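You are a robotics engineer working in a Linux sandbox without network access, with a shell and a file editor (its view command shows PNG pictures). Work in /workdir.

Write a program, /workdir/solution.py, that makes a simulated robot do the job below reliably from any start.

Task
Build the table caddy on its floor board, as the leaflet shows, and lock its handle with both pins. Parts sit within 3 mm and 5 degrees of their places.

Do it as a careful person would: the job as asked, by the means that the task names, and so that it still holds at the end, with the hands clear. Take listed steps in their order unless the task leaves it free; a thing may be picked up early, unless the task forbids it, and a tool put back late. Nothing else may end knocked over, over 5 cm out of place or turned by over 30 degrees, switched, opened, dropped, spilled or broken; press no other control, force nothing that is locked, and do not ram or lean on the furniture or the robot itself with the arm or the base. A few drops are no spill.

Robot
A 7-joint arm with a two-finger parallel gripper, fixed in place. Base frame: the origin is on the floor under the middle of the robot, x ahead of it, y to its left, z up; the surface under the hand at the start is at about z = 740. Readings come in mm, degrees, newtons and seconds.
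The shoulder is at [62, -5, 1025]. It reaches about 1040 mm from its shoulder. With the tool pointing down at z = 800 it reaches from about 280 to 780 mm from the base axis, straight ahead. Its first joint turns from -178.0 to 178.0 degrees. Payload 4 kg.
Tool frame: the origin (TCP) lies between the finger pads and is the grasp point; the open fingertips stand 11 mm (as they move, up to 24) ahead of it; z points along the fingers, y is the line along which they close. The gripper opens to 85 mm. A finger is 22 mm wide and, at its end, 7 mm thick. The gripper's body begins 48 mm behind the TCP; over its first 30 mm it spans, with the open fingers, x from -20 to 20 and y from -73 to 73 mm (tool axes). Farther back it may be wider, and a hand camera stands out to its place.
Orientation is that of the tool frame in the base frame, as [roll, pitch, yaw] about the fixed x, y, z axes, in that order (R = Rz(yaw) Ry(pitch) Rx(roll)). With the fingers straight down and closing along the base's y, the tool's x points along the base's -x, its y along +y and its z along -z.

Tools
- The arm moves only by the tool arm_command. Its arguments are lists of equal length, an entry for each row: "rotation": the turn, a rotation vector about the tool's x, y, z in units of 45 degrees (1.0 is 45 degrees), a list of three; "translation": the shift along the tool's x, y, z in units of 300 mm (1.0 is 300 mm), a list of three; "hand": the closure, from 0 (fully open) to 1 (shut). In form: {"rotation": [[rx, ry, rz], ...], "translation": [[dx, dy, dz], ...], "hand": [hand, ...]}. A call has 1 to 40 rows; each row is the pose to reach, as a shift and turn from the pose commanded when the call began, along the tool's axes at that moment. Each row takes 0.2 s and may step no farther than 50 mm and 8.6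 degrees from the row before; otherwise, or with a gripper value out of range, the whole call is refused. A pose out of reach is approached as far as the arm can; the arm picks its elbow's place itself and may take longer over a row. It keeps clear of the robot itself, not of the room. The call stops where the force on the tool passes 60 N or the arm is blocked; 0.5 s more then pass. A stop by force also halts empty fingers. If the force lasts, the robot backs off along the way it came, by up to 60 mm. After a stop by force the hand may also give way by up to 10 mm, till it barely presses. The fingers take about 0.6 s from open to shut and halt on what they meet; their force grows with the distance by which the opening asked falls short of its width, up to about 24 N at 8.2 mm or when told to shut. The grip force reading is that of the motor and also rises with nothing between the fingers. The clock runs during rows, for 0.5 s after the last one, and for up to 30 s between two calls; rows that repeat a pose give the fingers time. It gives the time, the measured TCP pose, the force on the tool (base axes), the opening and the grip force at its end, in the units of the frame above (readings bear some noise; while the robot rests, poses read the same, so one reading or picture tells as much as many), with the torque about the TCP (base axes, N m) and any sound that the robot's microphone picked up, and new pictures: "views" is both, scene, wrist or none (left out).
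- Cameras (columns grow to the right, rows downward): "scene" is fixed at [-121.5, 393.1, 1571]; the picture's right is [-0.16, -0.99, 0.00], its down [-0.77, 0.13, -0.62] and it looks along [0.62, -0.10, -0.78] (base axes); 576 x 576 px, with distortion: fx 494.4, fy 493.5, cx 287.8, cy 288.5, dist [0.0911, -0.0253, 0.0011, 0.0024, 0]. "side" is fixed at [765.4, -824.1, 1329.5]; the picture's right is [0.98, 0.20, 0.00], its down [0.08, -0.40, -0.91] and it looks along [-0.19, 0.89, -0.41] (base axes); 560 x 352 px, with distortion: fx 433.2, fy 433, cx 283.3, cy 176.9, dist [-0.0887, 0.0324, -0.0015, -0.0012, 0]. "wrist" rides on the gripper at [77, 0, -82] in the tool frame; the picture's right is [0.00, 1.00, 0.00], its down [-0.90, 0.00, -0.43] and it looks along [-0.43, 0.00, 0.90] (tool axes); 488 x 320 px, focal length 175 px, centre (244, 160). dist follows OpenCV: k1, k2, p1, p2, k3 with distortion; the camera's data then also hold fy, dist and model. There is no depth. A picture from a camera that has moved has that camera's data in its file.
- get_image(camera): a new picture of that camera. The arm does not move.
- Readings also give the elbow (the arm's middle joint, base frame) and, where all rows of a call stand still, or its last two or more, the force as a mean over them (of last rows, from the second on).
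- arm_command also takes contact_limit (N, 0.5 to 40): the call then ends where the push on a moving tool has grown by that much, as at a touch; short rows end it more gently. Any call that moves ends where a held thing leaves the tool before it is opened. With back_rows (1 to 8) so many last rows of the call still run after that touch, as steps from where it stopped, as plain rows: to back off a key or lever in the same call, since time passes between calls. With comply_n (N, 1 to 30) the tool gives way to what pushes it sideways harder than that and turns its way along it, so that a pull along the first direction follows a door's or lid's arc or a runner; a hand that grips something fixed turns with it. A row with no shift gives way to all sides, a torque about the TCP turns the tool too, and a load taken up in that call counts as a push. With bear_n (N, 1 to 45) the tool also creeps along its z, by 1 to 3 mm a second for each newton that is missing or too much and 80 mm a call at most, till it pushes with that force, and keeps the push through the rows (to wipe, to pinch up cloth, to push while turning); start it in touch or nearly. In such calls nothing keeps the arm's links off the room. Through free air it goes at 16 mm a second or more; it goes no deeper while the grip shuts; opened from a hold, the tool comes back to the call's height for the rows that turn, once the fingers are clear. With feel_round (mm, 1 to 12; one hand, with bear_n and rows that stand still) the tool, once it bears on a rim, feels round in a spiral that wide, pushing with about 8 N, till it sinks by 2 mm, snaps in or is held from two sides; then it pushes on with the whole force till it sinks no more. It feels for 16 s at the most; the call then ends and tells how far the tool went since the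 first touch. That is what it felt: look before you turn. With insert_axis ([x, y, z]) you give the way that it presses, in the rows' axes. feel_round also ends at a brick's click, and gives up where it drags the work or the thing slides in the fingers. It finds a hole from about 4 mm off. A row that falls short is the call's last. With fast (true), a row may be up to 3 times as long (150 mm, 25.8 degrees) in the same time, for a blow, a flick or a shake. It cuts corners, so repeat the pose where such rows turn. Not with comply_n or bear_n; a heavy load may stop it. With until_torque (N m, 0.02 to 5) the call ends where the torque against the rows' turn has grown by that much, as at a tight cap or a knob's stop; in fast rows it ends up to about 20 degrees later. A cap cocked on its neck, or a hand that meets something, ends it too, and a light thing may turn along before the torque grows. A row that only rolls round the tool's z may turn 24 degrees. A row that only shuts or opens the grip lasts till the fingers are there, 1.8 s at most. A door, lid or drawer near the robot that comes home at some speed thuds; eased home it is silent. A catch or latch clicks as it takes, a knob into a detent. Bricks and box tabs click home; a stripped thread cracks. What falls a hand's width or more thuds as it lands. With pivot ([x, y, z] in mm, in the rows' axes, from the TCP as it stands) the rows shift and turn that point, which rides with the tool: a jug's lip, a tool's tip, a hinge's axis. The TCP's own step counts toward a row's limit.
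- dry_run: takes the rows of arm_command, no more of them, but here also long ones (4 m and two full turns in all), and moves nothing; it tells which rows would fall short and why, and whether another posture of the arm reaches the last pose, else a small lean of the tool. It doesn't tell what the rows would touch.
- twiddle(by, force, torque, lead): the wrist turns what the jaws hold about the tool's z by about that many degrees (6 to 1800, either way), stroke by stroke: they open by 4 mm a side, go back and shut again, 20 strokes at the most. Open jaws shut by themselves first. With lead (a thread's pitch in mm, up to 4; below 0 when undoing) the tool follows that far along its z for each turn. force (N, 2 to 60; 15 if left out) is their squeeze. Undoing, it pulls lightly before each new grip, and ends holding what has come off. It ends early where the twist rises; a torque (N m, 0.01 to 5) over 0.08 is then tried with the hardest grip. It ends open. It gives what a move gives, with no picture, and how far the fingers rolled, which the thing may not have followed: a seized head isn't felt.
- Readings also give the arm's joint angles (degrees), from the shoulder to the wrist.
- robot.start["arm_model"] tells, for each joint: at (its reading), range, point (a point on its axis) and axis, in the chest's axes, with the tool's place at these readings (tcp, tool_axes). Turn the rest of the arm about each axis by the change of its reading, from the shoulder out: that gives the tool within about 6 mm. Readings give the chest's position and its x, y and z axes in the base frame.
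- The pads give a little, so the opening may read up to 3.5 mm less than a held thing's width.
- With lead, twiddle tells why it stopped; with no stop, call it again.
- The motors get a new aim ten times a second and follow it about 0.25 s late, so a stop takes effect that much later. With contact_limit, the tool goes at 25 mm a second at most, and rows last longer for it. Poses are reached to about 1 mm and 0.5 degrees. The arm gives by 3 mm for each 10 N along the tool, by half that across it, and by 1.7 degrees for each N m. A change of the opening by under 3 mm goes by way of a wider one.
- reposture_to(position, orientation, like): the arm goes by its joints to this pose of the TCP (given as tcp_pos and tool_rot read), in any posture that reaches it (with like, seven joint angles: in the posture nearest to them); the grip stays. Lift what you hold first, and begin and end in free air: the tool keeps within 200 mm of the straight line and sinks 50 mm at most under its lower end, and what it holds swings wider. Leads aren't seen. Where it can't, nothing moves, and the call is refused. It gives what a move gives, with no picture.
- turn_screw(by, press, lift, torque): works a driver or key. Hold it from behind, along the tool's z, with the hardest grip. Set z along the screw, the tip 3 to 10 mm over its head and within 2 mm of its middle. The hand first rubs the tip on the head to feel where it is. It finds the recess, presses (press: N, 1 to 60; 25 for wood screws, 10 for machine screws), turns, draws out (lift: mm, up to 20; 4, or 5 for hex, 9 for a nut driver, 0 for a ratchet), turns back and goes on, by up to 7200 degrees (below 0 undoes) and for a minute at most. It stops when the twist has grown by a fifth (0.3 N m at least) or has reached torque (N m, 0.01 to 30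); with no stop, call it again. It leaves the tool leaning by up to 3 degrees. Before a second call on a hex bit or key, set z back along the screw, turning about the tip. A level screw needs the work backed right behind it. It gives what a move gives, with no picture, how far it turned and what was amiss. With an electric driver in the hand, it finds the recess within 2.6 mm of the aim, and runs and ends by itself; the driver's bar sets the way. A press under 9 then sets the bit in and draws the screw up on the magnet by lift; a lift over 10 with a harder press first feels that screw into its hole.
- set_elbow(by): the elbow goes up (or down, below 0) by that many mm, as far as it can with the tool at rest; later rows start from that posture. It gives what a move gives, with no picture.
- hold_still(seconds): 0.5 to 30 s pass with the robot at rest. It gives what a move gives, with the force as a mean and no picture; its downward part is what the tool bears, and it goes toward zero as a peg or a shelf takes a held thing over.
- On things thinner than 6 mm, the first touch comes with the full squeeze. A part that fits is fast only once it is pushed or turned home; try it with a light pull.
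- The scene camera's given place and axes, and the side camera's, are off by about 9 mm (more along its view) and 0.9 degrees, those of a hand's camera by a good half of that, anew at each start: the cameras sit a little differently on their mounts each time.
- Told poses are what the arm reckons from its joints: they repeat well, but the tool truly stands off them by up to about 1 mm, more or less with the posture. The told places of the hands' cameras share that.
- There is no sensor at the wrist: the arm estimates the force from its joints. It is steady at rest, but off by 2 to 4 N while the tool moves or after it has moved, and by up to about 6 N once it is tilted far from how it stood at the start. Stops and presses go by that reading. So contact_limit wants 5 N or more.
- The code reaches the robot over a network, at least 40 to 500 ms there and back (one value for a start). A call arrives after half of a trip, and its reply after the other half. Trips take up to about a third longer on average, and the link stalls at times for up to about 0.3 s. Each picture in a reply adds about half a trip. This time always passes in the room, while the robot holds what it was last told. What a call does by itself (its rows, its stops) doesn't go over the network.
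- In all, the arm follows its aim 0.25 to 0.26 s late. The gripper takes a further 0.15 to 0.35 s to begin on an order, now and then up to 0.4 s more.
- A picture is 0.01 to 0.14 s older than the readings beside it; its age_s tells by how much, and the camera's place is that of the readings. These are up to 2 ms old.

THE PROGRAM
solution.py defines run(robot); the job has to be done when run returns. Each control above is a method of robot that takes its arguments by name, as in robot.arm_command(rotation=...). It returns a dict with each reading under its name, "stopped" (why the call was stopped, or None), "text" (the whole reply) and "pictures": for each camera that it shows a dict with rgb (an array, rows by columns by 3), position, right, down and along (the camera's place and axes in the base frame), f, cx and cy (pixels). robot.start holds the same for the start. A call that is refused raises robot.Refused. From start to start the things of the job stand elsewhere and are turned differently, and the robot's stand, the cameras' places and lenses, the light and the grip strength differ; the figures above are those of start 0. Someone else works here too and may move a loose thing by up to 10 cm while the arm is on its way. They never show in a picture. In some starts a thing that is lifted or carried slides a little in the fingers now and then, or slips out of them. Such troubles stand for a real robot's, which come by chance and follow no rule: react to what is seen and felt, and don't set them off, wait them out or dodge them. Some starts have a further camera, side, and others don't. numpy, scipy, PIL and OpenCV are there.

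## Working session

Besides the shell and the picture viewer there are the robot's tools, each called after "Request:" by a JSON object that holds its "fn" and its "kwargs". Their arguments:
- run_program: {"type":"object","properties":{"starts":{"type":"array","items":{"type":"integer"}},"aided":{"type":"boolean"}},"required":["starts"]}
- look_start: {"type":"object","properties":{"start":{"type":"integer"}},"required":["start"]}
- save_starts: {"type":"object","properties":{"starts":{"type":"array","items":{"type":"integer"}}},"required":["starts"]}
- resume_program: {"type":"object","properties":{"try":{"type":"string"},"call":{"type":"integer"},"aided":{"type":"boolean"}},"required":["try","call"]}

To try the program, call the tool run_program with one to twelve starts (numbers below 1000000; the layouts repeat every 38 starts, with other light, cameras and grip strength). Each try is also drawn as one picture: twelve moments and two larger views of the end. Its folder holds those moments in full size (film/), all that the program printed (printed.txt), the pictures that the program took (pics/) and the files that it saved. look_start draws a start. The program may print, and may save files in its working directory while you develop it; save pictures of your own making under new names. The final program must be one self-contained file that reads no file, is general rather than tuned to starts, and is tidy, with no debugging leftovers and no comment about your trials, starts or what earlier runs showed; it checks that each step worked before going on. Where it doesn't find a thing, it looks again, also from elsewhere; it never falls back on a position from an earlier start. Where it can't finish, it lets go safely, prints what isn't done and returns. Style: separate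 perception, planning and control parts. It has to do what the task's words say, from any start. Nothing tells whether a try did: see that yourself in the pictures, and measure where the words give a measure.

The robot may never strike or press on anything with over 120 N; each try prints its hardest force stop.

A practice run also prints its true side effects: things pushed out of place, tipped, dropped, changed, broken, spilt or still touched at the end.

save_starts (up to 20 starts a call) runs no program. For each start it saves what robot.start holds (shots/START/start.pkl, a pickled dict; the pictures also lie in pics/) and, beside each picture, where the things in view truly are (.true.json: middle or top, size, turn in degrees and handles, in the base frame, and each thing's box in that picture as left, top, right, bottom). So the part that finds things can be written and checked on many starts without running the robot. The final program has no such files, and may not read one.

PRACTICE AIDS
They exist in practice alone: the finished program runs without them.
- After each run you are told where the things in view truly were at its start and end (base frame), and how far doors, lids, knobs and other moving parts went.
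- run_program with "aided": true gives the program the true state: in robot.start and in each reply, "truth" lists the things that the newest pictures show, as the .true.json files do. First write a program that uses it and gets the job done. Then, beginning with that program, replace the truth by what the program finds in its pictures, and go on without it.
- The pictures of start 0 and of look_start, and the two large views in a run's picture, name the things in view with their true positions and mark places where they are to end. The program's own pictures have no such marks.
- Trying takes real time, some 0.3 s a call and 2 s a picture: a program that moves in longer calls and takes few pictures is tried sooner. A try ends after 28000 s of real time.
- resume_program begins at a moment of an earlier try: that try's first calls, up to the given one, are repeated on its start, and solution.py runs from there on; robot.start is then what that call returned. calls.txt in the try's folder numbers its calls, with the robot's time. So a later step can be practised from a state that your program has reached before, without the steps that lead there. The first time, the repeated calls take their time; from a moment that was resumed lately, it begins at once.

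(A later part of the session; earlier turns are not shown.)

```bash
cd /workdir && cat src/d_scene.py
```

```text
ON_TABLE = spread((9, 9, 0.2), (0.03, 0.03, 3))
AT_REST = spread((1.5, 1.5, 0.7), (0.08, 0.08, 0.4))
HELD = spread((0.6, 0.4, 0.8), (0.3, 0.6, 0.3))    # of a held part: y between the pads, z downward
SLID = spread((3, 0.4, 6), (0.3, 4, 0.3))
PIN_SLID = spread((0.6, 0.4, 6), (0.3, 0.8, 0.3))  # a pin is too small to show more than how low it hangs
PLAY = {END_BOARD: spread((0.15, 0.15, 0.1), (0.4, 0.1, 0.2)), RAIL: spread((0.3, 0.2, 0.1), (0.5, 0.05, 0.1)),
        DIVIDER: spread((0.3, 0.2, 0.1), (0.5, 0.1, 0.2)), BAR: spread((2.5, 0.3, 0.3), (0.5, 0.1, 0.1)),
        PIN: spread(0.3, 1.0)}                      # of a part in its holder or its seat
HALF_THREADED = spread((3, 0.5, 1.5), (0.7, 2, 1))
RACKING = spread(0.01, (1.5, 0.01, 0.01))          # of an end board while the handle bar is pushed through it


def resting_turns(shape):
    """The ways in which a loose part can lie, apart from turns about the vertical."""
    angles = {END_BOARD: (90,), RAIL: (90, 0, 180), DIVIDER: (90, 0, 180), BAR: (0,), PIN: (90,)}[shape]
    return [turn(X * angle) for angle in angles]


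def resting_pose(shape, rotation, ground, spot=(0, 0)):
    """The pose of a shape that is turned so and rests on the ground with its middle over a spot."""
    middle = rotation @ shape.middle
    return pose((spot[0] - middle[0], spot[1] - middle[1], ground - (shape.corners @ rotation[2]).min()), rotation)


class Scene:
    """What is known of the things on the table and of the cameras."""

    def __init__(self, start, hand):
        self.hand = hand
        self.grip = Body("grip", None, parent=self.hand)      # takes up whatever a held part has slid
        self.floor = Body("floor board", FLOOR)
        self.leaflet = Body("leaflet", LEAFLET)
        self.bar = Body("handle bar", BAR)
        self.kits = {name: Body(name, shape) for name, shape in KITS.items()}
        self.parts = {name: Body(name, shape, local, self.kits[kit]) for name, (shape, kit, local) in PARTS.items()}
        self.parts[self.bar.name] = self.bar
        self.placed = set()
        self.mounts = {name: Body(name, None) for name in start["pictures"]}
        self.usual = {}

    def things(self):
        bodies = [self.floor, self.leaflet, *self.kits.values(), *self.parts.values()]
        return [body for body in bodies if body.lineage()[-1] in self.placed or self.hand in body.lineage()]

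    def family(self, head):
        return [head] + [part for part in self.parts.values() if head in part.lineage()[1:]]

    def in_hand(self, part):
        return inverse(self.hand.pose) @ part.pose

    def view(self, name, picture, robot_boxes):
        view = View(name, picture, self.mounts[name], robot_boxes)
        self.usual.setdefault(name, usual_colour(view))
        return view

    def support(self, views, bodies):
        return edge_support(views, bodies, self.things())

    def confirmed(self, views, bodies, share=0.6):
        found, tried = self.support(views, bodies)
        return found >= share and tried >= 12

    def fit(self, views, tracked, freedom, search=False):
        """Fits some bodies; the fixed cameras give a little, as the arm's told pose is a little off."""
        slack = {view.slack: spread(0.15, 0.03) if view.name == "wrist" else spread(1.0, 0.04) for view in views}
        return fit_edges(views, tracked, self.things(), {**slack, **freedom}, search)

    def play(self, part):
        return HALF_THREADED if part is self.bar and abs(part.local[0, 3]) > 25 else PLAY[part.shape]

    def follow_up(self, body, views):
        """Corrects the pose of a thing at rest, and of what it sits in. Returns whether it is there."""
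        root, things, bar = body.lineage()[-1], self.things(), self.bar
        family = self.family(root)
        saved = [member.local for member in family]
        for looseness in (1, 4):
            for member in family[1:]:
                member.local = member.anchor
            own = (spread(1.5, 1.0) if root in self.parts.values() else AT_REST) * looseness
            if looseness > 1:
                search_edges(views, family, things, {root: own})
            for member in family[1:] if root is self.floor else []:
                if member is bar:
                    search_edges(views, [bar], things, {bar: self.play(bar)})
                elif member.shape is END_BOARD and bar.parent is self.grip:
                    search_edges(views, [member], things, {member: RACKING})
            self.fit(views, family, {root: own, **{member: self.play(member) for member in family[1:]}})
            if self.confirmed(views, [body], 0.7) and self.confirmed(views, family, 0.72):
                if bar in family[1:]:
                    bar.anchor = shifted(bar.anchor, (bar.local - bar.anchor)[0, 3] * X)
                return True
            for member, local in zip(family, saved):
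                member.local = local
        return False

    def hang(self, part, swing=0.0):
        """Puts a held part back at its anchor in the hand, swung by an angle, and turns the grip's z downward."""
        down = -self.hand.pose[2, :3]
        self.grip.local = pose(rotation=turn(Y * np.degrees(np.arctan2(down[0], down[2]))))
        part.parent, part.local = self.grip, inverse(self.grip.local) @ pose(rotation=turn(Y * swing)) @ part.anchor

    def follow_hold(self, part, views):
        """Corrects where a part sits in the fingers. Returns whether it is there."""
        best = (0.0, None)
        for swing in (0, 10, -10, 20, -20, 30, -30, 42, -42):
            self.hang(part, swing)
            self.fit(views, [part], {self.grip: PIN_SLID if part.shape is PIN else SLID}, search=True)
            share, tried = self.support(views, [part])
            merit = share * (tried >= 10) - (0.15 if swing else 0)
            if merit > best[0]:
                best = (merit, in_pad_plane(self.in_hand(part) @ inverse(part.anchor)))
            if best[0] > 0.72:
                break
        seen, corners = best[0] > 0.5, apply(part.anchor, part.shape.corners)
        if seen and np.linalg.norm(apply(best[1], corners) - corners, axis=1).max() > 2.5:
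            part.anchor = best[1] @ part.anchor
        self.hang(part)
        self.fit(views, [part], {self.grip: HELD})
        return seen

    def seats(self, shape):
        """The leaflet's places for a shape, as (parent, pose in it)."""
        return [(self.bar if shape is PIN else self.floor, local) for local in SEATS[shape]]

    def holders(self, shape):
        """The places on the parts boards that hold a shape upright, as (parent, pose in it)."""
        places = [(self.kits[kit], local) for own, kit, local in PARTS.values() if own is shape]
        if shape in (RAIL, DIVIDER):
            on_end = [pose((0, 0, shape.high[0] - 17.9), turn(Y * angle)) for angle in (90, -90)]
            places += [(kit, local @ stand) for kit, local in self.holders(END_BOARD) for stand in on_end]
        return places

    def vacant(self, frame, part):
        """Whether no other part stands where this one would be."""
        others = Boxes.join(other.boxes() for other in self.things() if other is not part and other in self.parts.values())
        return part.shape.boxes.grown(-1.5).moved(frame).clearance(others) > 0

    def find(self, body, views, centre, radius):
        """Searches the pictures for a thing and whatever sits in it. Returns whether it was found."""
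        before, family = (body.pose, body.parent), self.family(body)
        self.placed.discard(body)
        body.put(body.pose)
        guesses = [(colour, frame, None) for colour, frame in self.by_colour(body, views, centre, radius)]
        if body in self.parts.values():
            guesses += [(0.5, parent.pose @ local, parent) for parent, local in self.holders(body.shape) + self.seats(body.shape)
                        if parent in self.things() and self.vacant(parent.pose @ local, body)]
        self.placed.add(body)
        best = (0.0, *before)
        for colour, frame, parent in guesses:
            body.put(frame)
            freedom = ON_TABLE if body not in self.parts.values() else spread(2, 3) if parent else spread(5, 4)
            fit_edges(views, family, self.things(), {body: freedom}, search=True, reaches=(2.5, 1.5))
            share, tried = self.support(views, family)
            if share > (0.7 if parent else 0.55) and tried >= 20 and colour > 0.25 and share + 0.3 * colour > best[0]:
                best = (share + 0.3 * colour, body.pose, parent)
        body.put(*best[1:])
        if best[0] == 0:
            body.put(body.pose)
            self.placed.discard(body)
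        elif body is self.bar:
            self.read_pin_holes(views)
        return best[0] > 0

    def by_colour(self, body, views, centre, radius):
        """The likeliest places where a thing lies, with how well the colours fit there."""
        members = [(member.shape, inverse(body.pose) @ member.pose) for member in self.family(body)
                   if member.shape.wood != "board" and (member is body or member.shape is not PIN)]
        seeds = [flat(0, 0, TABLE_Z - body.shape.low[2])]
        if body in self.parts.values():
            seeds = [resting_pose(body.shape, rotation, ground) for rotation in resting_turns(body.shape)
                     for ground in (TABLE_Z, TABLE_Z + 9, TABLE_Z + 16)]
        covers = Boxes.join(thing.boxes() for thing in self.things()
                            if thing.shape.wood != "board" and (thing is not self.floor or body.shape.wood == "orange"))
        headings = bearing(centre) + np.array([-160, -20]) if body is self.leaflet else (0, 360)    # it faces the robot
        proposals = [proposal for seed in seeds if members
                     for proposal in propose(views, self.usual, members, seed, centre, radius, covers, 6, headings)]
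        return sorted(proposals, key=lambda proposal: -proposal[0])[:8]

    def locate(self, body, views, centre, radius):
        """Confirms a thing where it was, else finds it or what it sits in elsewhere. Returns whether it is known."""
        root = body.lineage()[-1]
        if root in self.placed and self.follow_up(body, views):
            return True
        if root is not body and not (root in self.placed and self.follow_up(root, views)):
            return self.find(root, views, centre, radius) and self.follow_up(body, views)
        return self.find(body, views, centre, radius)

    def read_pin_holes(self, views):
        """Turns the model of the bar by a quarter if its holes show in the other pair of faces."""
        solids, darkness = solids_of(self.things()), []
        for axis in (Z, Y):
            depth, weight = 0.0, 1e-6
            for view, end, side in itertools.product(views, (-1, 1), (-1, 1)):
                spots = apply(self.bar.pose, [end * (PIN_X + step) * X + side * 8.3 * axis for step in (0, -9, 9)])
                sight = view.pose[:3, 3] - spots[0]
                sharpness = (view.focal[0] * (side * self.bar.pose[:3, :3] @ axis) @ sight / (sight @ sight)) ** 2
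                if view.sees(spots, solids).all():
                    level = np.log(lookup(view.image, view.project(spots)[0][None])[0].mean(1) + 4)
                    depth, weight = depth + sharpness * (level[1:].min() - level[0]), weight + sharpness
            darkness.append(depth / weight if weight > 0.01 else 0.15)
        if darkness[1] > darkness[0]:
            self.bar.put(self.bar.pose @ pose(rotation=turn(X * 90)), self.bar.parent)

    def mount_spread(self, name):
        return spread(5, 0.6) if name == "wrist" else spread(12, 1.0)

    def align_cameras(self, views, around):
        """A first correction of each camera's place, from the floor board. Returns whether the board was found."""
        wrist_views = [view for view in views if view.name == "wrist"]
        seed, wrist = flat(0, 0, TABLE_Z - FLOOR.low[2]), self.mounts["wrist"]
        members, nothing = [(FLOOR, np.eye(4))], Boxes.join([])
        self.floor.put(propose(views, self.usual, members, seed, around, 450, nothing, 1)[0][1])
        self.floor.put(propose(wrist_views, self.usual, members, seed, self.floor.pose[:2, 3], 60, nothing, 1)[0][1])
        fit_edges(wrist_views, [self.floor], [self.floor], {self.floor: ON_TABLE, wrist: self.mount_spread("wrist")}, True)
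        if not all(edge_support([view], [self.floor], [self.floor])[0] > 0.7 for view in wrist_views[-3:]):
            return False
        self.placed.add(self.floor)
        for name, mount in self.mounts.items():
            own = [view for view in views if view.name == name]
            if mount is not wrist and own:
                fit_edges(own, [self.floor], [self.floor], {mount: self.mount_spread(name)}, True)
        return True

    def calibrate(self, views):
        """Fits all that was found and the cameras' mounts to all these pictures together."""
        things = self.things()
        for name, mount in self.mounts.items():
            own = [view for view in views if view.name == name]
            if name != "wrist" and own:
                fit_edges(own, things, things, {mount: self.mount_spread(name) / 2}, True)
        freedom = {body: spread(3, 2) if body is self.bar else ON_TABLE for body in things if body.parent is None}
        freedom.update({mount: self.mount_spread(name) for name, mount in self.mounts.items()})
        freedom.update({view.slack: spread(0.35, 0.04) for view in views if view.name == "wrist"})
        fit_edges(views, things, things, freedom, reaches=(4, 2.5, 1.5, 1.3))
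```

```bash
cd /workdir && cat src/e_plan.py
```

```text
# ======================================================================================
# Planning
# ======================================================================================

POINTING_DOWN = turn(X * 180)
FINGER_ROOMS = (10.0, 6.0, 3.5)     # on each side of a part before the fingers close, the widest that fits
HOLDER_DEPTH = {END_BOARD: TENON, RAIL: 18.0, DIVIDER: 18.0, PIN: PIN_SHANK}
SEAT_DEPTH = {END_BOARD: TENON, RAIL: 36.0, DIVIDER: 36.0, PIN: PIN_SHANK}
PALM_ROOM = Boxes.span((-28, 28), (-24, 24), (-70, -40))


class Reach:
    """What the arm can reach with its elbow up."""

    def __init__(self, start):
        model = start["arm_model"]
        points = np.array(model["point"]) + start["chest position"]
        self.shoulder = np.append(points[0, :2], points[1, 2])
        self.upper_arm = np.linalg.norm(points[3] - points[1])
        self.forearm = np.linalg.norm(points[5] - points[3])
        self.hand = np.linalg.norm(np.add(model["tcp"], start["chest position"]) - points[5])

    def joints(self, tools):
        """Places of the wrist and the elbow for an array of tool poses."""
        wrist = tools[:, :3, 3] - self.hand * tools[:, :3, 2]
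        length = np.linalg.norm(wrist - self.shoulder, axis=1, keepdims=True)
        outward = (wrist - self.shoulder) / length
        along = (self.upper_arm ** 2 - self.forearm ** 2 + length ** 2) / (2 * length)
        rise = np.sqrt(np.maximum(self.upper_arm ** 2 - along ** 2, 0))
        return wrist, self.shoulder + along * outward + rise * unit(Z - outward * outward[:, 2:])

    def judge(self, tools):
        """For each tool pose, the room left to the arm's limits (mm; a degree counts 3) and the last joint's angle."""
        wrist, elbow = self.joints(tools)
        fingers, forearm, offset = tools[:, :3, 2], unit(wrist - elbow), wrist - self.shoulder
        hinge = unit(np.cross(forearm, fingers))
        bend = np.degrees(np.arccos(np.clip(np.sum(forearm * fingers, axis=1), -1, 1)))
        twist = np.degrees(np.arccos(np.clip(np.sum(hinge * unit(np.cross(Z, offset)), axis=1), -1, 1)))
        roll = np.degrees(np.arctan2(np.sum(tools[:, :3, 0] * hinge, axis=1),
                                     np.sum(tools[:, :3, 0] * np.cross(fingers, hinge), axis=1)))
        length = np.linalg.norm(offset, axis=1)
        room = np.min([self.upper_arm + self.forearm - 15 - length, length - 300, 3 * (112 - bend), 3 * (bend - 18),
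                       3 * (135 - twist), np.linalg.norm(offset[:, :2], axis=1) - 230, 3 * (166 - np.abs(roll))], axis=0)
        return room, roll

    def forearm_boxes(self, tools):
        return Boxes.join(Boxes.beam(wrist, elbow, Z, 55, 65, 45) for wrist, elbow in zip(*self.joints(tools)))

    def azimuth(self, point):
        return bearing(point[:2] - self.shoulder[:2])

    def polar(self, radius, azimuth, z):
        return np.append(self.shoulder[:2], z) + turn(Z * azimuth) @ X * radius


class Grasp:
    """A pose of the tool in a part's frame, with the part's width there and how poor a hold it is."""

    def __init__(self, shape, tool, width, cost=0.0):
        self.tool, self.width, self.cost = tool, width, cost
        between = np.linspace(-40, fingertip(width), 30)[:, None, None] * Z + np.array([-14, 0, 14])[:, None] * X
        between = between.reshape(-1, 3)
        deepest = between[shape.boxes.distance_to(apply(tool, between)) < 1.5, 2].min(initial=10)
        self.standoff = max(42.0, fingertip(width) - deepest + 14)    # how far back the fingertips are clear of it


# Where a shape can be held: closing axis, width, points between the pads, how far the fingertips pass them, cost.
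GRIP_SITES = {
    END_BOARD: [(Y, 12, [(0, 0, 134), (0, 0, 112)], 16, 0.0), (X, 40, [(0, 0, 136)], 13, 0.4)],
    RAIL: [(Y, 8, [(x, 0, 5) for x in (-38, -20, 20, 38)], 13, 0.0),
           (Y, 8, [(x, 0, 9) for x in (-22, 22)], 7, 0.3), (Z, 36, [(x, 0, 0) for x in (-60, -22, 22, 60)], 10, 0.4)],
    DIVIDER: [(Y, 8, [(x, 0, 7) for x in (-22, 0, 22)], 10, 0.0), (Z, 36, [(x, 0, 0) for x in (-20, 0, 20)], 10, 0.4)],
    BAR: [(axis, 16, [(x, 0, 0) for x in (-75, -56, -38, -22, 22, 38, 56, 75)], 10, 0.0) for axis in (Y, Z)],
    PIN: [(X, 15.8, [(0, 0, 19)], 13, 0.0), (X, 15.8, [(0, 0, 23)], 3, 0.7),
          (Y, 7.8, [(0, 0, 19)], 13, 0.3), (Y, 7.8, [(0, 0, 23)], 3, 0.9)],
}


@functools.cache
def grasps_of(shape):
    """All the ways to hold a shape, among them those that keep the fingers off whatever it lies on."""
    volume = shape.boxes.half.prod(1)
    balance = volume @ shape.boxes.centre / volume.sum()
    weight = 8 * volume.sum() * 6e-6
    grasps = []
    for axis, width, points, depth, site_cost in GRIP_SITES[shape]:
        tip, fingers, palm = fingertip(width), finger_boxes(width + 1), palm_boxes(width)
        pad = np.stack(np.meshgrid(np.arange(-10, 11, 2), [0], tip - np.arange(1, 37, 2)), axis=-1).reshape(-1, 3)
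        for point, angle in itertools.product(points, range(0, 360, 15)):
            approach = turn(axis * angle) @ np.roll(axis, 1)
            deep = pose(point + approach * (depth - tip), np.column_stack([np.cross(axis, approach), axis, approach]))
            tools = [deep]
            for ground in np.array([1, -1, 1, -1])[:, None] * np.repeat([np.roll(axis, 1), np.roll(axis, 2)], 2, axis=0):
                excess = (apply(deep, fingers.corners()) @ ground).max() - (shape.corners @ ground).max() + 1.2
                if excess > 0 and ground @ approach > -0.01:
                    tools.append(shifted(deep, -excess * ground))
            for tool in tools:
                touching = np.all([shape.boxes.distance_to(apply(tool, pad + side * (width / 2 - 0.4) * Y)) < 0.01
                                   for side in (-1, 1)], axis=0)
                if touching.sum() < 14 or fingers.moved(tool).clearance(shape.boxes) < 0.2:
                    continue
                contact = apply(tool, pad[touching])
                radius = np.linalg.norm(contact - contact.mean(0), axis=1).mean()
                cost = site_cost + 12 / touching.sum() + weight * np.linalg.norm(contact.mean(0) - balance) / radius / 25
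                for hand in (tool, tool @ flat(0, 0, 0, 180)):
                    if Boxes.join([palm, PALM_ROOM]).moved(hand).clearance(shape.boxes) > 0.5:
                        grasps.append(Grasp(shape, hand, width, cost))
    return grasps


class Station:
    """A place where a part can rest, and the straight way by which it gets there or leaves.

    `depth` of the way's `run` lies inside a socket. The part starts on it tipped by the rotation vector `lean`.
    """

    def __init__(self, local, parent=None, way_in=-Z, depth=0.0, run=None, cost=0.0, lean=(0, 0, 0)):
        self.local, self.parent, self.cost = local, parent, cost
        self.local_way, self.depth, self.lean = way_in, depth, lean
        self.run = depth + 22 if run is None else run

    @property
    def frame(self):
        return self.parent.pose if self.parent else np.eye(4)

    @property
    def pose(self):
        return self.frame @ self.local

    @property
    def way_in(self):
        return self.frame[:3, :3] @ self.local_way

    def short_of(self, distance):
        tipped = turn(np.multiply(self.lean, np.clip((distance - 6) / 10, 0, 1)))
        return self.frame @ pose(self.local[:3, 3] - distance * tipped @ self.local_way, tipped @ self.local[:3, :3])

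    def twins(self, shape):
        return [Station(self.local @ twin, self.parent, self.local_way, self.depth, self.run, self.cost, self.lean)
                for twin in shape.twins]


def tool_coordinates(tool):
    """Position, swing away from pointing down, and turn about the vertical: six numbers that blend well."""
    axis = np.cross(-Z, tool[:3, 2])
    swing = unit(axis) * np.degrees(np.arctan2(np.linalg.norm(axis), -tool[2, 2]))
    return np.array([*tool[:3, 3], *swing[:2], bearing(turn(-swing) @ tool[:3, 0])])


def tool_pose(coordinates):
    x, y, z, swing_x, swing_y, yaw = coordinates
    return pose((x, y, z), turn((swing_x, swing_y, 0)) @ turn(Z * yaw) @ POINTING_DOWN)


def smooth_path(waypoints, step, turn_step=7.5):
    """Tool poses, one for each row, through waypoints in tool coordinates, eased at the ends and corners.

    `step` is the longest shift of a row: one number, or one for each leg.
    """
    waypoints = np.array(waypoints)
    legs = np.diff(waypoints, axis=0)
    rows = np.maximum(np.linalg.norm(legs[:, :3], axis=1) / step,
                      (np.linalg.norm(legs[:, 3:5], axis=1) + np.abs(legs[:, 5])) / turn_step)
    stamps = np.append(0, np.cumsum(rows + 1e-6))
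    times = np.linspace(0, stamps[-1], int(np.ceil(stamps[-1])) + 1)
    samples = np.column_stack([np.interp(times, stamps, column) for column in waypoints.T])
    padded = np.vstack([samples[:1], samples, samples[-1:], samples[-1:]])
    return np.array([tool_pose(c) for c in (padded[:-2] + padded[1:-1] + padded[2:]) / 3])


class Planner:
    """Chooses grasps, resting places and paths that the arm reaches and that touch nothing."""

    def __init__(self, scene, reach):
        self.scene, self.reach = scene, reach
        self.failures = []          # tool poses at which a move has gone wrong

    def obstacles(self, without=None):
        table = Boxes.span((-2000, 2000), (-2000, 2000), (TABLE_Z - 50, TABLE_Z))
        return Boxes.join([table] + [body.boxes().grown(10 if body.shape is LEAFLET else 0)
                                     for body in self.scene.things() if body is not without])

    def hand_room(self, tools, width, obstacles):
        """How well the hand clears the obstacles at these poses: 0 is barely, 2 and more is amply."""
        room = np.inf
        for boxes, needed in ((finger_boxes(width), 0.7), (palm_boxes(width), 5.0)):
            if room > 0:
                swept = Boxes.join(boxes.moved(tool) for tool in tools)
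                room = min(room, swept.clearance(obstacles, 3 * needed) / needed - 1)
        return room

    def opening(self, tool, grasp, obstacles):
        """The opening with which the fingers can come to a grasp or leave it, and their room; 0 room if none."""
        tools = [tool @ pose(-distance * Z) for distance in np.linspace(0, grasp.standoff, 4)]
        for rank, side in enumerate(FINGER_ROOMS):
            room = self.hand_room(tools, grasp.width + 2 * side, obstacles)
            if room > 0:
                break
        return grasp.width + 2 * side, max(room, 0) / (1 + rank)

    def costs(self, part, station, grasps):
        """What it costs to take or leave a part at a station with each grasp; infinite where it can't be done."""
        obstacles = self.obstacles(part)
        tools = station.pose @ np.array([grasp.tool for grasp in grasps])
        away, back = tools.copy(), tools.copy()
        away[:, :3, 3] -= station.run * station.way_in
        back[:, :3, 3] -= np.array([[grasp.standoff] for grasp in grasps]) * tools[:, :3, 2]
        margins, rolls = zip(*(self.reach.judge(t) for t in (tools, away, back)))
        margin = np.where(np.ptp(rolls, axis=0) < 90, np.min(margins, axis=0), -1)
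        tilt = np.degrees(np.arccos(np.clip(-tools[:, 2, 2], -1, 1)))
        failed = sum((np.abs(tools - tool)[:, :3] * (60, 60, 60, 1)).max((1, 2)) < 12 for tool in self.failures)
        extra = station.cost + tilt / 60 + 1.5 * np.maximum(0, 1 - margin / 45) ** 2 + 0.5 * failed
        costs = np.full(len(grasps), np.inf)
        for i in np.nonzero((margin > 0) & (tilt < 93) & (failed < 4))[0]:
            way = np.linspace(0, station.run, 2 + int(station.run / 20))
            room = self.hand_room([shifted(tools[i], -d * station.way_in) for d in way], grasps[i].width, obstacles)
            if room > 0:
                room = min(room, self.opening(tools[i], grasps[i], obstacles)[1])
            if room > 0 and self.reach.forearm_boxes(np.array([tools[i], away[i]])).clearance(obstacles) > 15:
                blind = obstacles.hide(apply(away[i], HAND_CAMERA), station.pose[None, :3, 3] + Z)[0]
                costs[i] = extra[i] + 0.15 * (2 - room) + 0.4 * blind
        return costs

    def cheapest(self, part, grasps, so_far, stations):
        """The best (cost, grasp, station), given what each grasp has cost so far."""
        usable = np.nonzero(np.isfinite(so_far))[0]
        best = (np.inf, None, None)
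        for station in stations if len(usable) else []:
            costs = so_far[usable] + self.costs(part, station, [grasps[i] for i in usable])
            if costs.min() < best[0]:
                best = (costs.min(), grasps[usable[costs.argmin()]], station)
        return best

    def source_of(self, part):
        """Where a part rests now, with the way by which it comes free."""
        if part.parent is None:
            return Station(part.pose)
        if part.shape is BAR:
            return Station(part.pose, run=0)
        return Station(part.pose, depth=(SEAT_DEPTH if self.scene.floor in part.lineage() else HOLDER_DEPTH)[part.shape])

    def taking(self, part, grasp=None):
        """The grasps of a part and what it costs to take it with each; just the one it is held in, if given."""
        if grasp:
            return [grasp], np.zeros(1)
        grasps = grasps_of(part.shape)
        return grasps, np.array([grasp.cost for grasp in grasps]) + self.costs(part, self.source_of(part), grasps)

    def next_move(self, parts, goals, grasp=None):
        """The (part, grasp, station) that fills the hardest of the goals, or else leads toward one by way of a rest.

        A goal is a list of stations that serve alike. Returns None if there is no such move.
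        """
        ways = [(part, *self.taking(part, grasp)) for part in parts]
        goals = [[twin for station in goal for twin in station.twins(parts[0].shape)] for goal in goals]
        moves = [min(((*self.cheapest(*way, goal), way[0]) for way in ways), key=lambda move: move[0]) for goal in goals]
        moves = sorted((move for move in moves if move[1]), key=lambda move: -move[0])
        if not moves:
            moves = sorted(((*self.by_way_of_rest(*way, sum(goals, [])), way[0]) for way in ways), key=lambda move: move[0])
        _, grasp, station, part = moves[0]
        return (part, grasp, station) if grasp else None

    def by_way_of_rest(self, part, grasps, so_far, goals):
        """The best first move to a resting place from which one or two more grasps bring a part to a goal."""
        rests, every = self.rests(part), grasps_of(part.shape)
        if not rests:
            return np.inf, None, None
        holding = np.array([grasp.cost for grasp in every]) + 3
        at_rest = np.array([self.costs(part, rest, every) for rest in rests])
        finish = holding + np.min([self.costs(part, goal, every) for goal in goals], axis=0)
        once = (at_rest + finish).min(1)
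        twice = (at_rest + holding + (at_rest + once[:, None]).min(0)).min(1)
        for rest, onward in zip(rests, np.minimum(once, twice)):
            rest.cost += onward
        return self.cheapest(part, grasps, so_far, [rest for rest in rests if np.isfinite(rest.cost)])

    def free_spots(self, part, count):
        """Places on the table, among the things on it, that have most room around them."""
        things = [body for body in self.scene.things() if body is not part]
        outline = cv2.convexHull(Boxes.join(body.boxes() for body in things).corners()[:, :2].astype(np.float32))
        grid = np.array([self.reach.polar(radius, azimuth, TABLE_Z + 5) for radius in range(380, 640, 30)
                         for azimuth in range(-90, 135, 3)])
        grid = grid[[cv2.pointPolygonTest(outline, tuple(spot[:2]), True) > 15 for spot in grid]]
        lying = Boxes.join(body.boxes() for body in things)
        standing = Boxes.join(body.boxes() for body in things if body.shape.wood != "board")
        room, ground = lying.distance_to(grid), np.full(len(grid), TABLE_Z)
        for kit in self.scene.kits.values():
            inside = (kit.shape.high[:2] - np.abs(apply(inverse(kit.pose), grid)[:, :2])).min(1)
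            holders = Boxes.join([standing, kit.boxes().subset(slice(1, None))])
            on_board = np.minimum(inside + 15, holders.distance_to(grid + 9 * Z))
            room, ground = np.where(inside > 15, on_board, room), np.where(inside > 15, kit.pose[2, 3], ground)
        merit = np.minimum(room, 60) + 0.3 * np.minimum(standing.distance_to(grid + 60 * Z), 200)
        spots = []
        for _ in range(count):
            best = merit.argmax()
            spots.append((grid[best, :2], ground[best]))
            merit[np.linalg.norm(grid - grid[best], axis=1) < 110] = -np.inf
        return spots

    def rests(self, part):
        """Places where a part can be put down to take it in another grasp."""
        shape, stations = part.shape, []
        turns = [(rotation @ twin[:3, :3], 0.0) for rotation in resting_turns(shape)[:2] for twin in shape.twins]
        if shape is BAR:
            turns += [(turn(Y * angle), 1.0) for angle in (90, -90)]
        turns = list({tuple(np.round(rotation[2]) + 0): (rotation, cost) for rotation, cost in turns}.values())
        others = Boxes.join(body.boxes() for body in self.scene.things() if body is not part)
        for (spot, ground), (rotation, cost), yaw in itertools.product(self.free_spots(part, 3), turns, range(0, 360, 45)):
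            frame = resting_pose(shape, turn(Z * yaw) @ rotation, ground, spot)
            if shape.boxes.moved(shifted(frame, 6 * Z)).clearance(others) > 5:
                stations.append(Station(frame, cost=cost))
        for kit, local in self.scene.holders(shape):
            if self.scene.vacant(kit.pose @ local, part):
                stations += Station(local, kit, depth=HOLDER_DEPTH[shape], cost=0.3).twins(shape)
        return stations

    def route(self, start, goal, width, part=None, roll=None):
        """The lowest free path between two tool poses, with `part` in the hand if given; None if there is none."""
        obstacles = self.obstacles(part)
        moving = hand_boxes(width)
        if part:
            moving = Boxes.join([moving, part.shape.boxes.moved(self.scene.in_hand(part))])
        first, last = tool_coordinates(start), tool_coordinates(goal)
        at_ends = [moving.moved(tool).clearance(obstacles) - 1.5 for tool in (start, goal)]
        options = itertools.product((0, 25, 50, 80, 110, 140, 180, 220, 270, 320), (0, 50, 120), (0, -360, 360))
        options = sorted(options, key=lambda option: option[0] + 1.2 * option[1])
        for margin, (lift, inward, extra) in itertools.product((20, 6), options):
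            last[5] = first[5] + wrap(last[5] - first[5]) + extra
            height = max(min(first[2], last[2]) + lift, first[2], last[2]) if lift else None
            waypoints = [first, last]
            if lift:
                waypoints[1:1] = [np.r_[end[:2] - inward * unit(end[:2] - self.reach.shoulder[:2]), height, end[3:]]
                                  for end in (first, last)]
            elif inward:
                continue
            speed = 28 if part else 38
            path = smooth_path(waypoints, np.clip(np.linalg.norm(np.diff(waypoints, axis=0)[:, :3], axis=1) / 4, 10, speed))
            if self.passable(path, start, roll, moving, obstacles, at_ends, margin):
                return path
        return None

    def passable(self, path, start, roll, moving, obstacles, at_ends, margin):
        """Whether the arm can follow a path with a margin that may shrink toward its ends."""
        rooms, rolls = self.reach.judge(np.concatenate([start[None], path]))
        rolls = np.unwrap(rolls, period=360)
        if roll is not None:
            rolls += 360 * round((roll - rolls[0]) / 360)
        allowed = np.abs(rolls) <= max(168, abs(rolls[0]) + 1)
        if not allowed.all() or abs(rolls[-1]) > 180 or rooms.min() < min(-6, rooms[0] - 3, rooms[-1] - 3):
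            return False
        for tool in path[np.argsort(np.abs(np.arange(len(path)) - len(path) / 2))]:
            needed = min(margin, *(clear + margin * np.linalg.norm((tool - end)[:3, 3] * (0.006, 0.006, 0.001))
                                   for clear, end in zip(at_ends, (start, path[-1]))))
            if moving.moved(tool).clearance(obstacles, margin) < needed:
                return False
        return self.reach.forearm_boxes(path[::2]).clearance(obstacles) > 10
```

```bash
cd /workdir && cat src/f_control.py
```

```text
# ======================================================================================
# Control
# ======================================================================================

class Trouble(Exception):
    """A step did not go as it should."""


class Moved(Trouble):
    """A thing is not where it was thought to be."""

    def __init__(self, body):
        super().__init__(f"the {body.name} is not where it was")
        self.body = body


class GiveUp(Exception):
    """The job cannot be finished."""


LOOKOUT_Z = 1060.0
RETRY_OFFSETS = [(0, 0), (0, 0), (1.2, 0), (-1.2, 0), (0, 1.2), (0, -1.2), (2.4, 0), (-2.4, 0)]


class Arm:
    """The robot's arm and hand. Every move is given from the measured pose, so that errors don't add up."""

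    def __init__(self, robot):
        self.robot, self.closure, self.hand = robot, 0.0, Body("hand", None)
        self.note(robot.start)

    def note(self, reply):
        self.pose = pose(reply["tcp_pos"], Rotation.from_euler("xyz", reply["tool_rot"], degrees=True).as_matrix())
        self.hand.local = self.pose
        self.width = float(np.clip(reply["width"], 0, FULL_OPENING))
        self.joints, self.elbow = reply["joint angles"], np.array(reply["elbow"], float)
        self.stopped = reply.get("stopped")

    def call(self, control, **arguments):
        try:
            self.note(getattr(self.robot, control)(**arguments))
        except self.robot.Refused as refusal:
            raise Trouble(f"the robot refused a move: {refusal}") from refusal

    def follow(self, path, **options):
        """Goes through these tool poses, a row each. Returns False if the arm was stopped on the way."""
        path, origin = list(path), self.pose
        while path:
            rows = [inverse(origin) @ tool for tool in path[:40]]
            turns = [turn_vector(row[:3, :3]) for row in rows]
            count = next((i for i, vector in enumerate(turns) if np.linalg.norm(vector) > 165), len(rows))
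            self.call("arm_command", rotation=[(vector / 45).tolist() for vector in turns[:count]],
                      translation=[(row[:3, 3] / 300).tolist() for row in rows[:count]],
                      hand=[self.closure] * count, views="none", **options)
            if self.stopped:
                return False
            origin, path = path[count - 1], path[count:]
        return True

    def glide(self, goal, step=15.0, **options):
        """A straight move."""
        first, last = tool_coordinates(self.pose), tool_coordinates(goal)
        last[5] = first[5] + wrap(last[5] - first[5])
        return self.follow(smooth_path([first, last], step, 4.0), **options)

    def settle(self, goal, tries=2):
        """Takes up what friction in the joints has left of a move."""
        for _ in range(tries):
            distance, angle = gap(self.pose, goal)
            if distance > 0.35 or angle > 0.15:
                self.glide(goal)

    def set_opening(self, width):
        widths, closures = (0, 8.3, 17.3, 25.3, 41.9, 67.8, FULL_OPENING), (1, 0.9, 0.8, 0.7, 0.5, 0.2, 0)
        self.closure = float(np.interp(width, widths, closures))
        self.follow([self.pose] * 3)

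    def rest(self):
        self.call("hold_still", seconds=0.5)

    def picture(self, camera):
        return self.robot.get_image(camera=camera)["pictures"][camera]


class Worker:
    """The skills: looking, travelling, taking a part and putting it somewhere."""

    def __init__(self, robot):
        self.arm, self.reach = Arm(robot), Reach(robot.start)
        self.scene = Scene(robot.start, self.arm.hand)
        self.planner = Planner(self.scene, self.reach)
        self.held, self.grasp = None, None
        self.aim = np.eye(4)        # the tool pose at which the present move is to take or leave a part

    # ---- looking

    def view(self, name, picture):
        tool = self.arm.pose
        boxes = hand_boxes(round(self.arm.width)).grown(1.5).moved(tool)
        if name == "wrist":
            eye = np.array([picture["position"]], float)
            boxes = boxes.subset([boxes.subset(i).distance_to(eye)[0] > 8 for i in range(len(boxes.centre))])
        else:
            ends = (apply(tool, -self.reach.hand * Z), self.reach.shoulder)
            boxes = Boxes.join([boxes] + [Boxes.beam(end, self.arm.elbow, Z, 55, 55, 45) for end in ends])
        return self.scene.view(name, picture, boxes)

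    def look(self, cameras=("wrist", "scene")):
        self.arm.rest()
        self.check_hold()
        return [self.view(name, self.arm.picture(name)) for name in cameras]

    def lookout(self, spot, height, roll):
        """A tool pose over a spot, drawn in as far as the arm needs, with the last joint at about `roll`."""
        azimuth = self.reach.azimuth(spot)
        radius = max(np.linalg.norm(spot[:2] - self.reach.shoulder[:2]), 340)
        while True:
            tool = pose(self.reach.polar(radius, azimuth, height), turn(Z * (azimuth + roll)) @ POINTING_DOWN)
            if self.reach.judge(tool[None])[0][0] > 35 or radius < 340:
                return tool
            radius -= 15

    def look_from_above(self, spot, roll):
        hanging = apply(self.scene.in_hand(self.held), self.held.shape.corners)[:, 2].max() if self.held else 0
        self.travel(self.lookout(spot, LOOKOUT_Z + max(0, hanging - 70), roll))
        return self.look(self.scene.mounts)

    def seek(self, body, views=()):
        """Finds a thing that is not where it was thought to be, looking from further places if need be."""
        spot, side = body.middle(), np.sign(self.arm.joints[6])
        near_views = [view for view in views if view.name == "wrist"]
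        for swing, roll in ((0, 60), (0, 150), (0, -60), (-22, -140), (22, -90), (-40, 0), (40, 90)):
            try:
                fresh = self.look_from_above(apply(flat(0, 0, 0, swing), spot), roll * side)
            except Moved:
                raise
            except Trouble:
                continue
            if near_views and self.scene.locate(body, near_views + fresh, spot, 240 if swing == 0 else 520):
                return
            near_views += [view for view in fresh if view.name == "wrist"]
        raise GiveUp(f"the {body.name} is nowhere to be seen")

    def check_on(self, body, views):
        """Makes sure that a thing at rest is where it is thought to be."""
        before = body.pose
        if not self.scene.follow_up(body, views):
            raise Moved(body)
        distance, angle = gap(before, body.pose)
        if distance > 9 or angle > 5:
            raise Trouble(f"the {body.name} has shifted")

    def check_hold(self):
        """Notices a part that has left the fingers."""
        if self.held and abs(self.arm.width - self.grasp.width) > 2.5:
            part, self.held = self.held, None
            part.put(part.pose)
            self.scene.placed.discard(part)
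            self.arm.set_opening(self.grasp.width + 2 * FINGER_ROOMS[-1])
            self.arm.glide(self.arm.pose @ pose(-self.grasp.standoff * Z), step=10.0)
            raise Moved(part)

    # ---- moving

    def raise_elbow(self):
        """The arm lets its elbow drift aside, while the planner reckons with it up."""
        sag = self.reach.joints(self.arm.pose[None])[1][0, 2] - self.arm.elbow[2]
        if sag > 20:
            self.arm.call("set_elbow", by=sag)
            self.check_hold()

    def travel(self, goal):
        """Takes the hand to a pose through free air."""
        for _ in range(2):
            path = self.planner.route(self.arm.pose, goal, round(self.arm.width), self.held, self.arm.joints[6])
            if path is None:
                raise Trouble("no free way for the arm")
            self.arm.follow(path)
            self.check_hold()
            if self.arm.stopped:
                break
            self.raise_elbow()
            distance, angle = gap(self.arm.pose, goal)
            if distance < 8 and angle < 4:
                return
        raise Trouble(f"the arm did not get through ({self.arm.stopped or 'out of reach'})")

    def ease_to(self, goal):
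        """A slow, straight move."""
        self.arm.glide(goal, step=6.0)
        self.check_hold()

    def feel_to(self, goal, limit=8.0):
        """A straight move that ends at a touch. Returns how far it fell short."""
        self.arm.glide(goal, step=5.0, contact_limit=limit)
        self.check_hold()
        return gap(self.arm.pose, goal)[0]

    def carrying(self, frame):
        """The tool pose that brings the held part to this pose."""
        return frame @ inverse(self.scene.in_hand(self.held))

    # ---- taking and putting

    def take(self, part, grasp):
        arm, scene, source = self.arm, self.scene, self.planner.source_of(part)
        self.aim = part.pose @ grasp.tool
        opening = self.planner.opening(self.aim, grasp, self.planner.obstacles(part))[0]
        arm.set_opening(opening)
        self.travel(self.aim @ pose(-grasp.standoff * Z))
        self.check_on(part, self.look())
        tool = part.pose @ grasp.tool
        arm.glide(tool @ pose((8 - grasp.standoff) * Z))
        if self.feel_to(tool @ pose(-8 * Z)) > 3 or self.feel_to(tool) > 3:
            arm.glide(tool @ pose(-grasp.standoff * Z))
            raise Moved(part)
        arm.settle(tool)
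        miss = inverse(tool) @ arm.pose
        arm.set_opening(0)
        if abs(arm.width - grasp.width) > 2:
            arm.set_opening(opening)
            arm.glide(tool @ pose(-grasp.standoff * Z))
            raise Moved(part)
        part.anchor = inverse(grasp.tool @ in_pad_plane(miss))
        scene.hang(part)
        self.held, self.grasp = part, grasp
        if source.run:
            self.ease_to(shifted(arm.pose, -source.run * source.way_in))

    def measure_hold(self, station, views):
        """Corrects where the held part sits in the fingers, and makes sure that it can still get to its station."""
        part = self.held
        if not self.scene.follow_hold(part, views):
            raise Trouble(f"the {part.name} is not seen where it should be in the fingers")
        distance, angle = gap(inverse(part.anchor), self.grasp.tool)
        if distance > 3 or angle > 3:
            self.grasp = Grasp(part.shape, inverse(part.anchor), self.grasp.width)
            if np.isinf(self.planner.costs(part, station, [self.grasp])[0]):
                raise Trouble(f"the {part.name} has slid too far in the fingers")

    def hover(self, station):
        """Carries the held part to where its way into a station begins."""
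        self.aim = self.carrying(station.pose)
        self.travel(self.carrying(station.short_of(station.run)))

    def line_up(self, station):
        """Measures the held part and its station, and brings the part to just before the way in."""
        for _ in range(4):
            views = self.look()
            self.measure_hold(station, views)
            if station.parent:
                self.check_on(station.parent, views)
            goal = self.carrying(station.short_of(station.depth + 5))
            distance, angle = gap(self.arm.pose, goal)
            self.ease_to(goal)
            if distance < 2 and angle < 0.8:
                return

    def push_in(self, station, offset):
        """Moves the held part along its way in till it meets something. Returns how far it is from its place."""
        stages = np.arange(station.depth + 1.5, 4, -9.0 if np.any(station.lean) else -16.5)
        for distance in np.append(stages, -6):
            goal = shifted(self.carrying(station.short_of(distance)), offset)
            if self.feel_to(goal, 9.0) > 3 and distance > 0:
                break
            if distance > station.depth:
                self.arm.settle(goal)
        return (station.pose - self.held.pose)[:3, 3] @ station.way_in

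    def put(self, station):
        """Lowers the held part into a station and lets go of it there."""
        part = self.held
        self.hover(station)
        for x, y in RETRY_OFFSETS:
            self.line_up(station)
            if self.push_in(station, station.pose[:3, :3] @ (x, y, 0)) < (5.0 if part.shape is PIN else 2.5):
                return self.let_go(station)
            self.ease_to(self.carrying(station.short_of(station.depth + 8)))
        raise Trouble(f"the {part.name} does not go in")

    def enter_hole(self, station):
        """Brings the tip of the held bar into an end board. A miss shows as the light caddy gives way."""
        floor = station.parent
        for across, up in RETRY_OFFSETS[:6]:
            self.line_up(station)
            before, offset = floor.pose, floor.pose[:3, :3] @ (0, across, up)
            tools = [shifted(self.carrying(station.short_of(station.depth + way)), offset) for way in (1.5, -14, 8)]
            self.ease_to(tools[0])
            self.arm.settle(tools[0])
            entered = self.feel_to(tools[1], 7.0) < 3 and self.scene.follow_up(floor, self.look())
            if entered and gap(before, floor.pose)[0] < 3:
                return
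            self.ease_to(tools[2])
        raise Trouble("the handle bar does not go into its hole")

    def slide(self, station):
        """Pushes the held bar on along its length to a station."""
        distance = (station.pose - self.held.pose)[:3, 3] @ station.way_in
        for left in np.linspace(distance, 0, 2 + int(abs(distance) / 40))[1:]:
            self.feel_to(self.carrying(station.short_of(left)), 7.0)

    def rock(self, station):
        """The end boards lean with the bar that rubs in them: ever shorter strokes leave them upright round it."""
        strokes = [0] + [reach * (-1) ** i for i, reach in enumerate(np.arange(9.0, 1.5, -0.8))] + [0, 0]
        self.arm.follow(self.carrying(station.short_of(-way))
                        for way in np.interp(np.arange(0, len(strokes) - 1, 0.2), range(len(strokes)), strokes))
        self.check_hold()
        self.arm.settle(self.carrying(station.pose))

    def let_go(self, station):
        part, self.held = self.held, None
        tool = self.arm.pose
        part.put(station.pose, station.parent)
        self.scene.placed.add(part)
        self.arm.set_opening(self.planner.opening(tool, self.grasp, self.planner.obstacles(part))[0])
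        self.arm.glide(tool @ pose(-self.grasp.standoff * Z), step=10.0)
        self.check_on(part, self.look())
```

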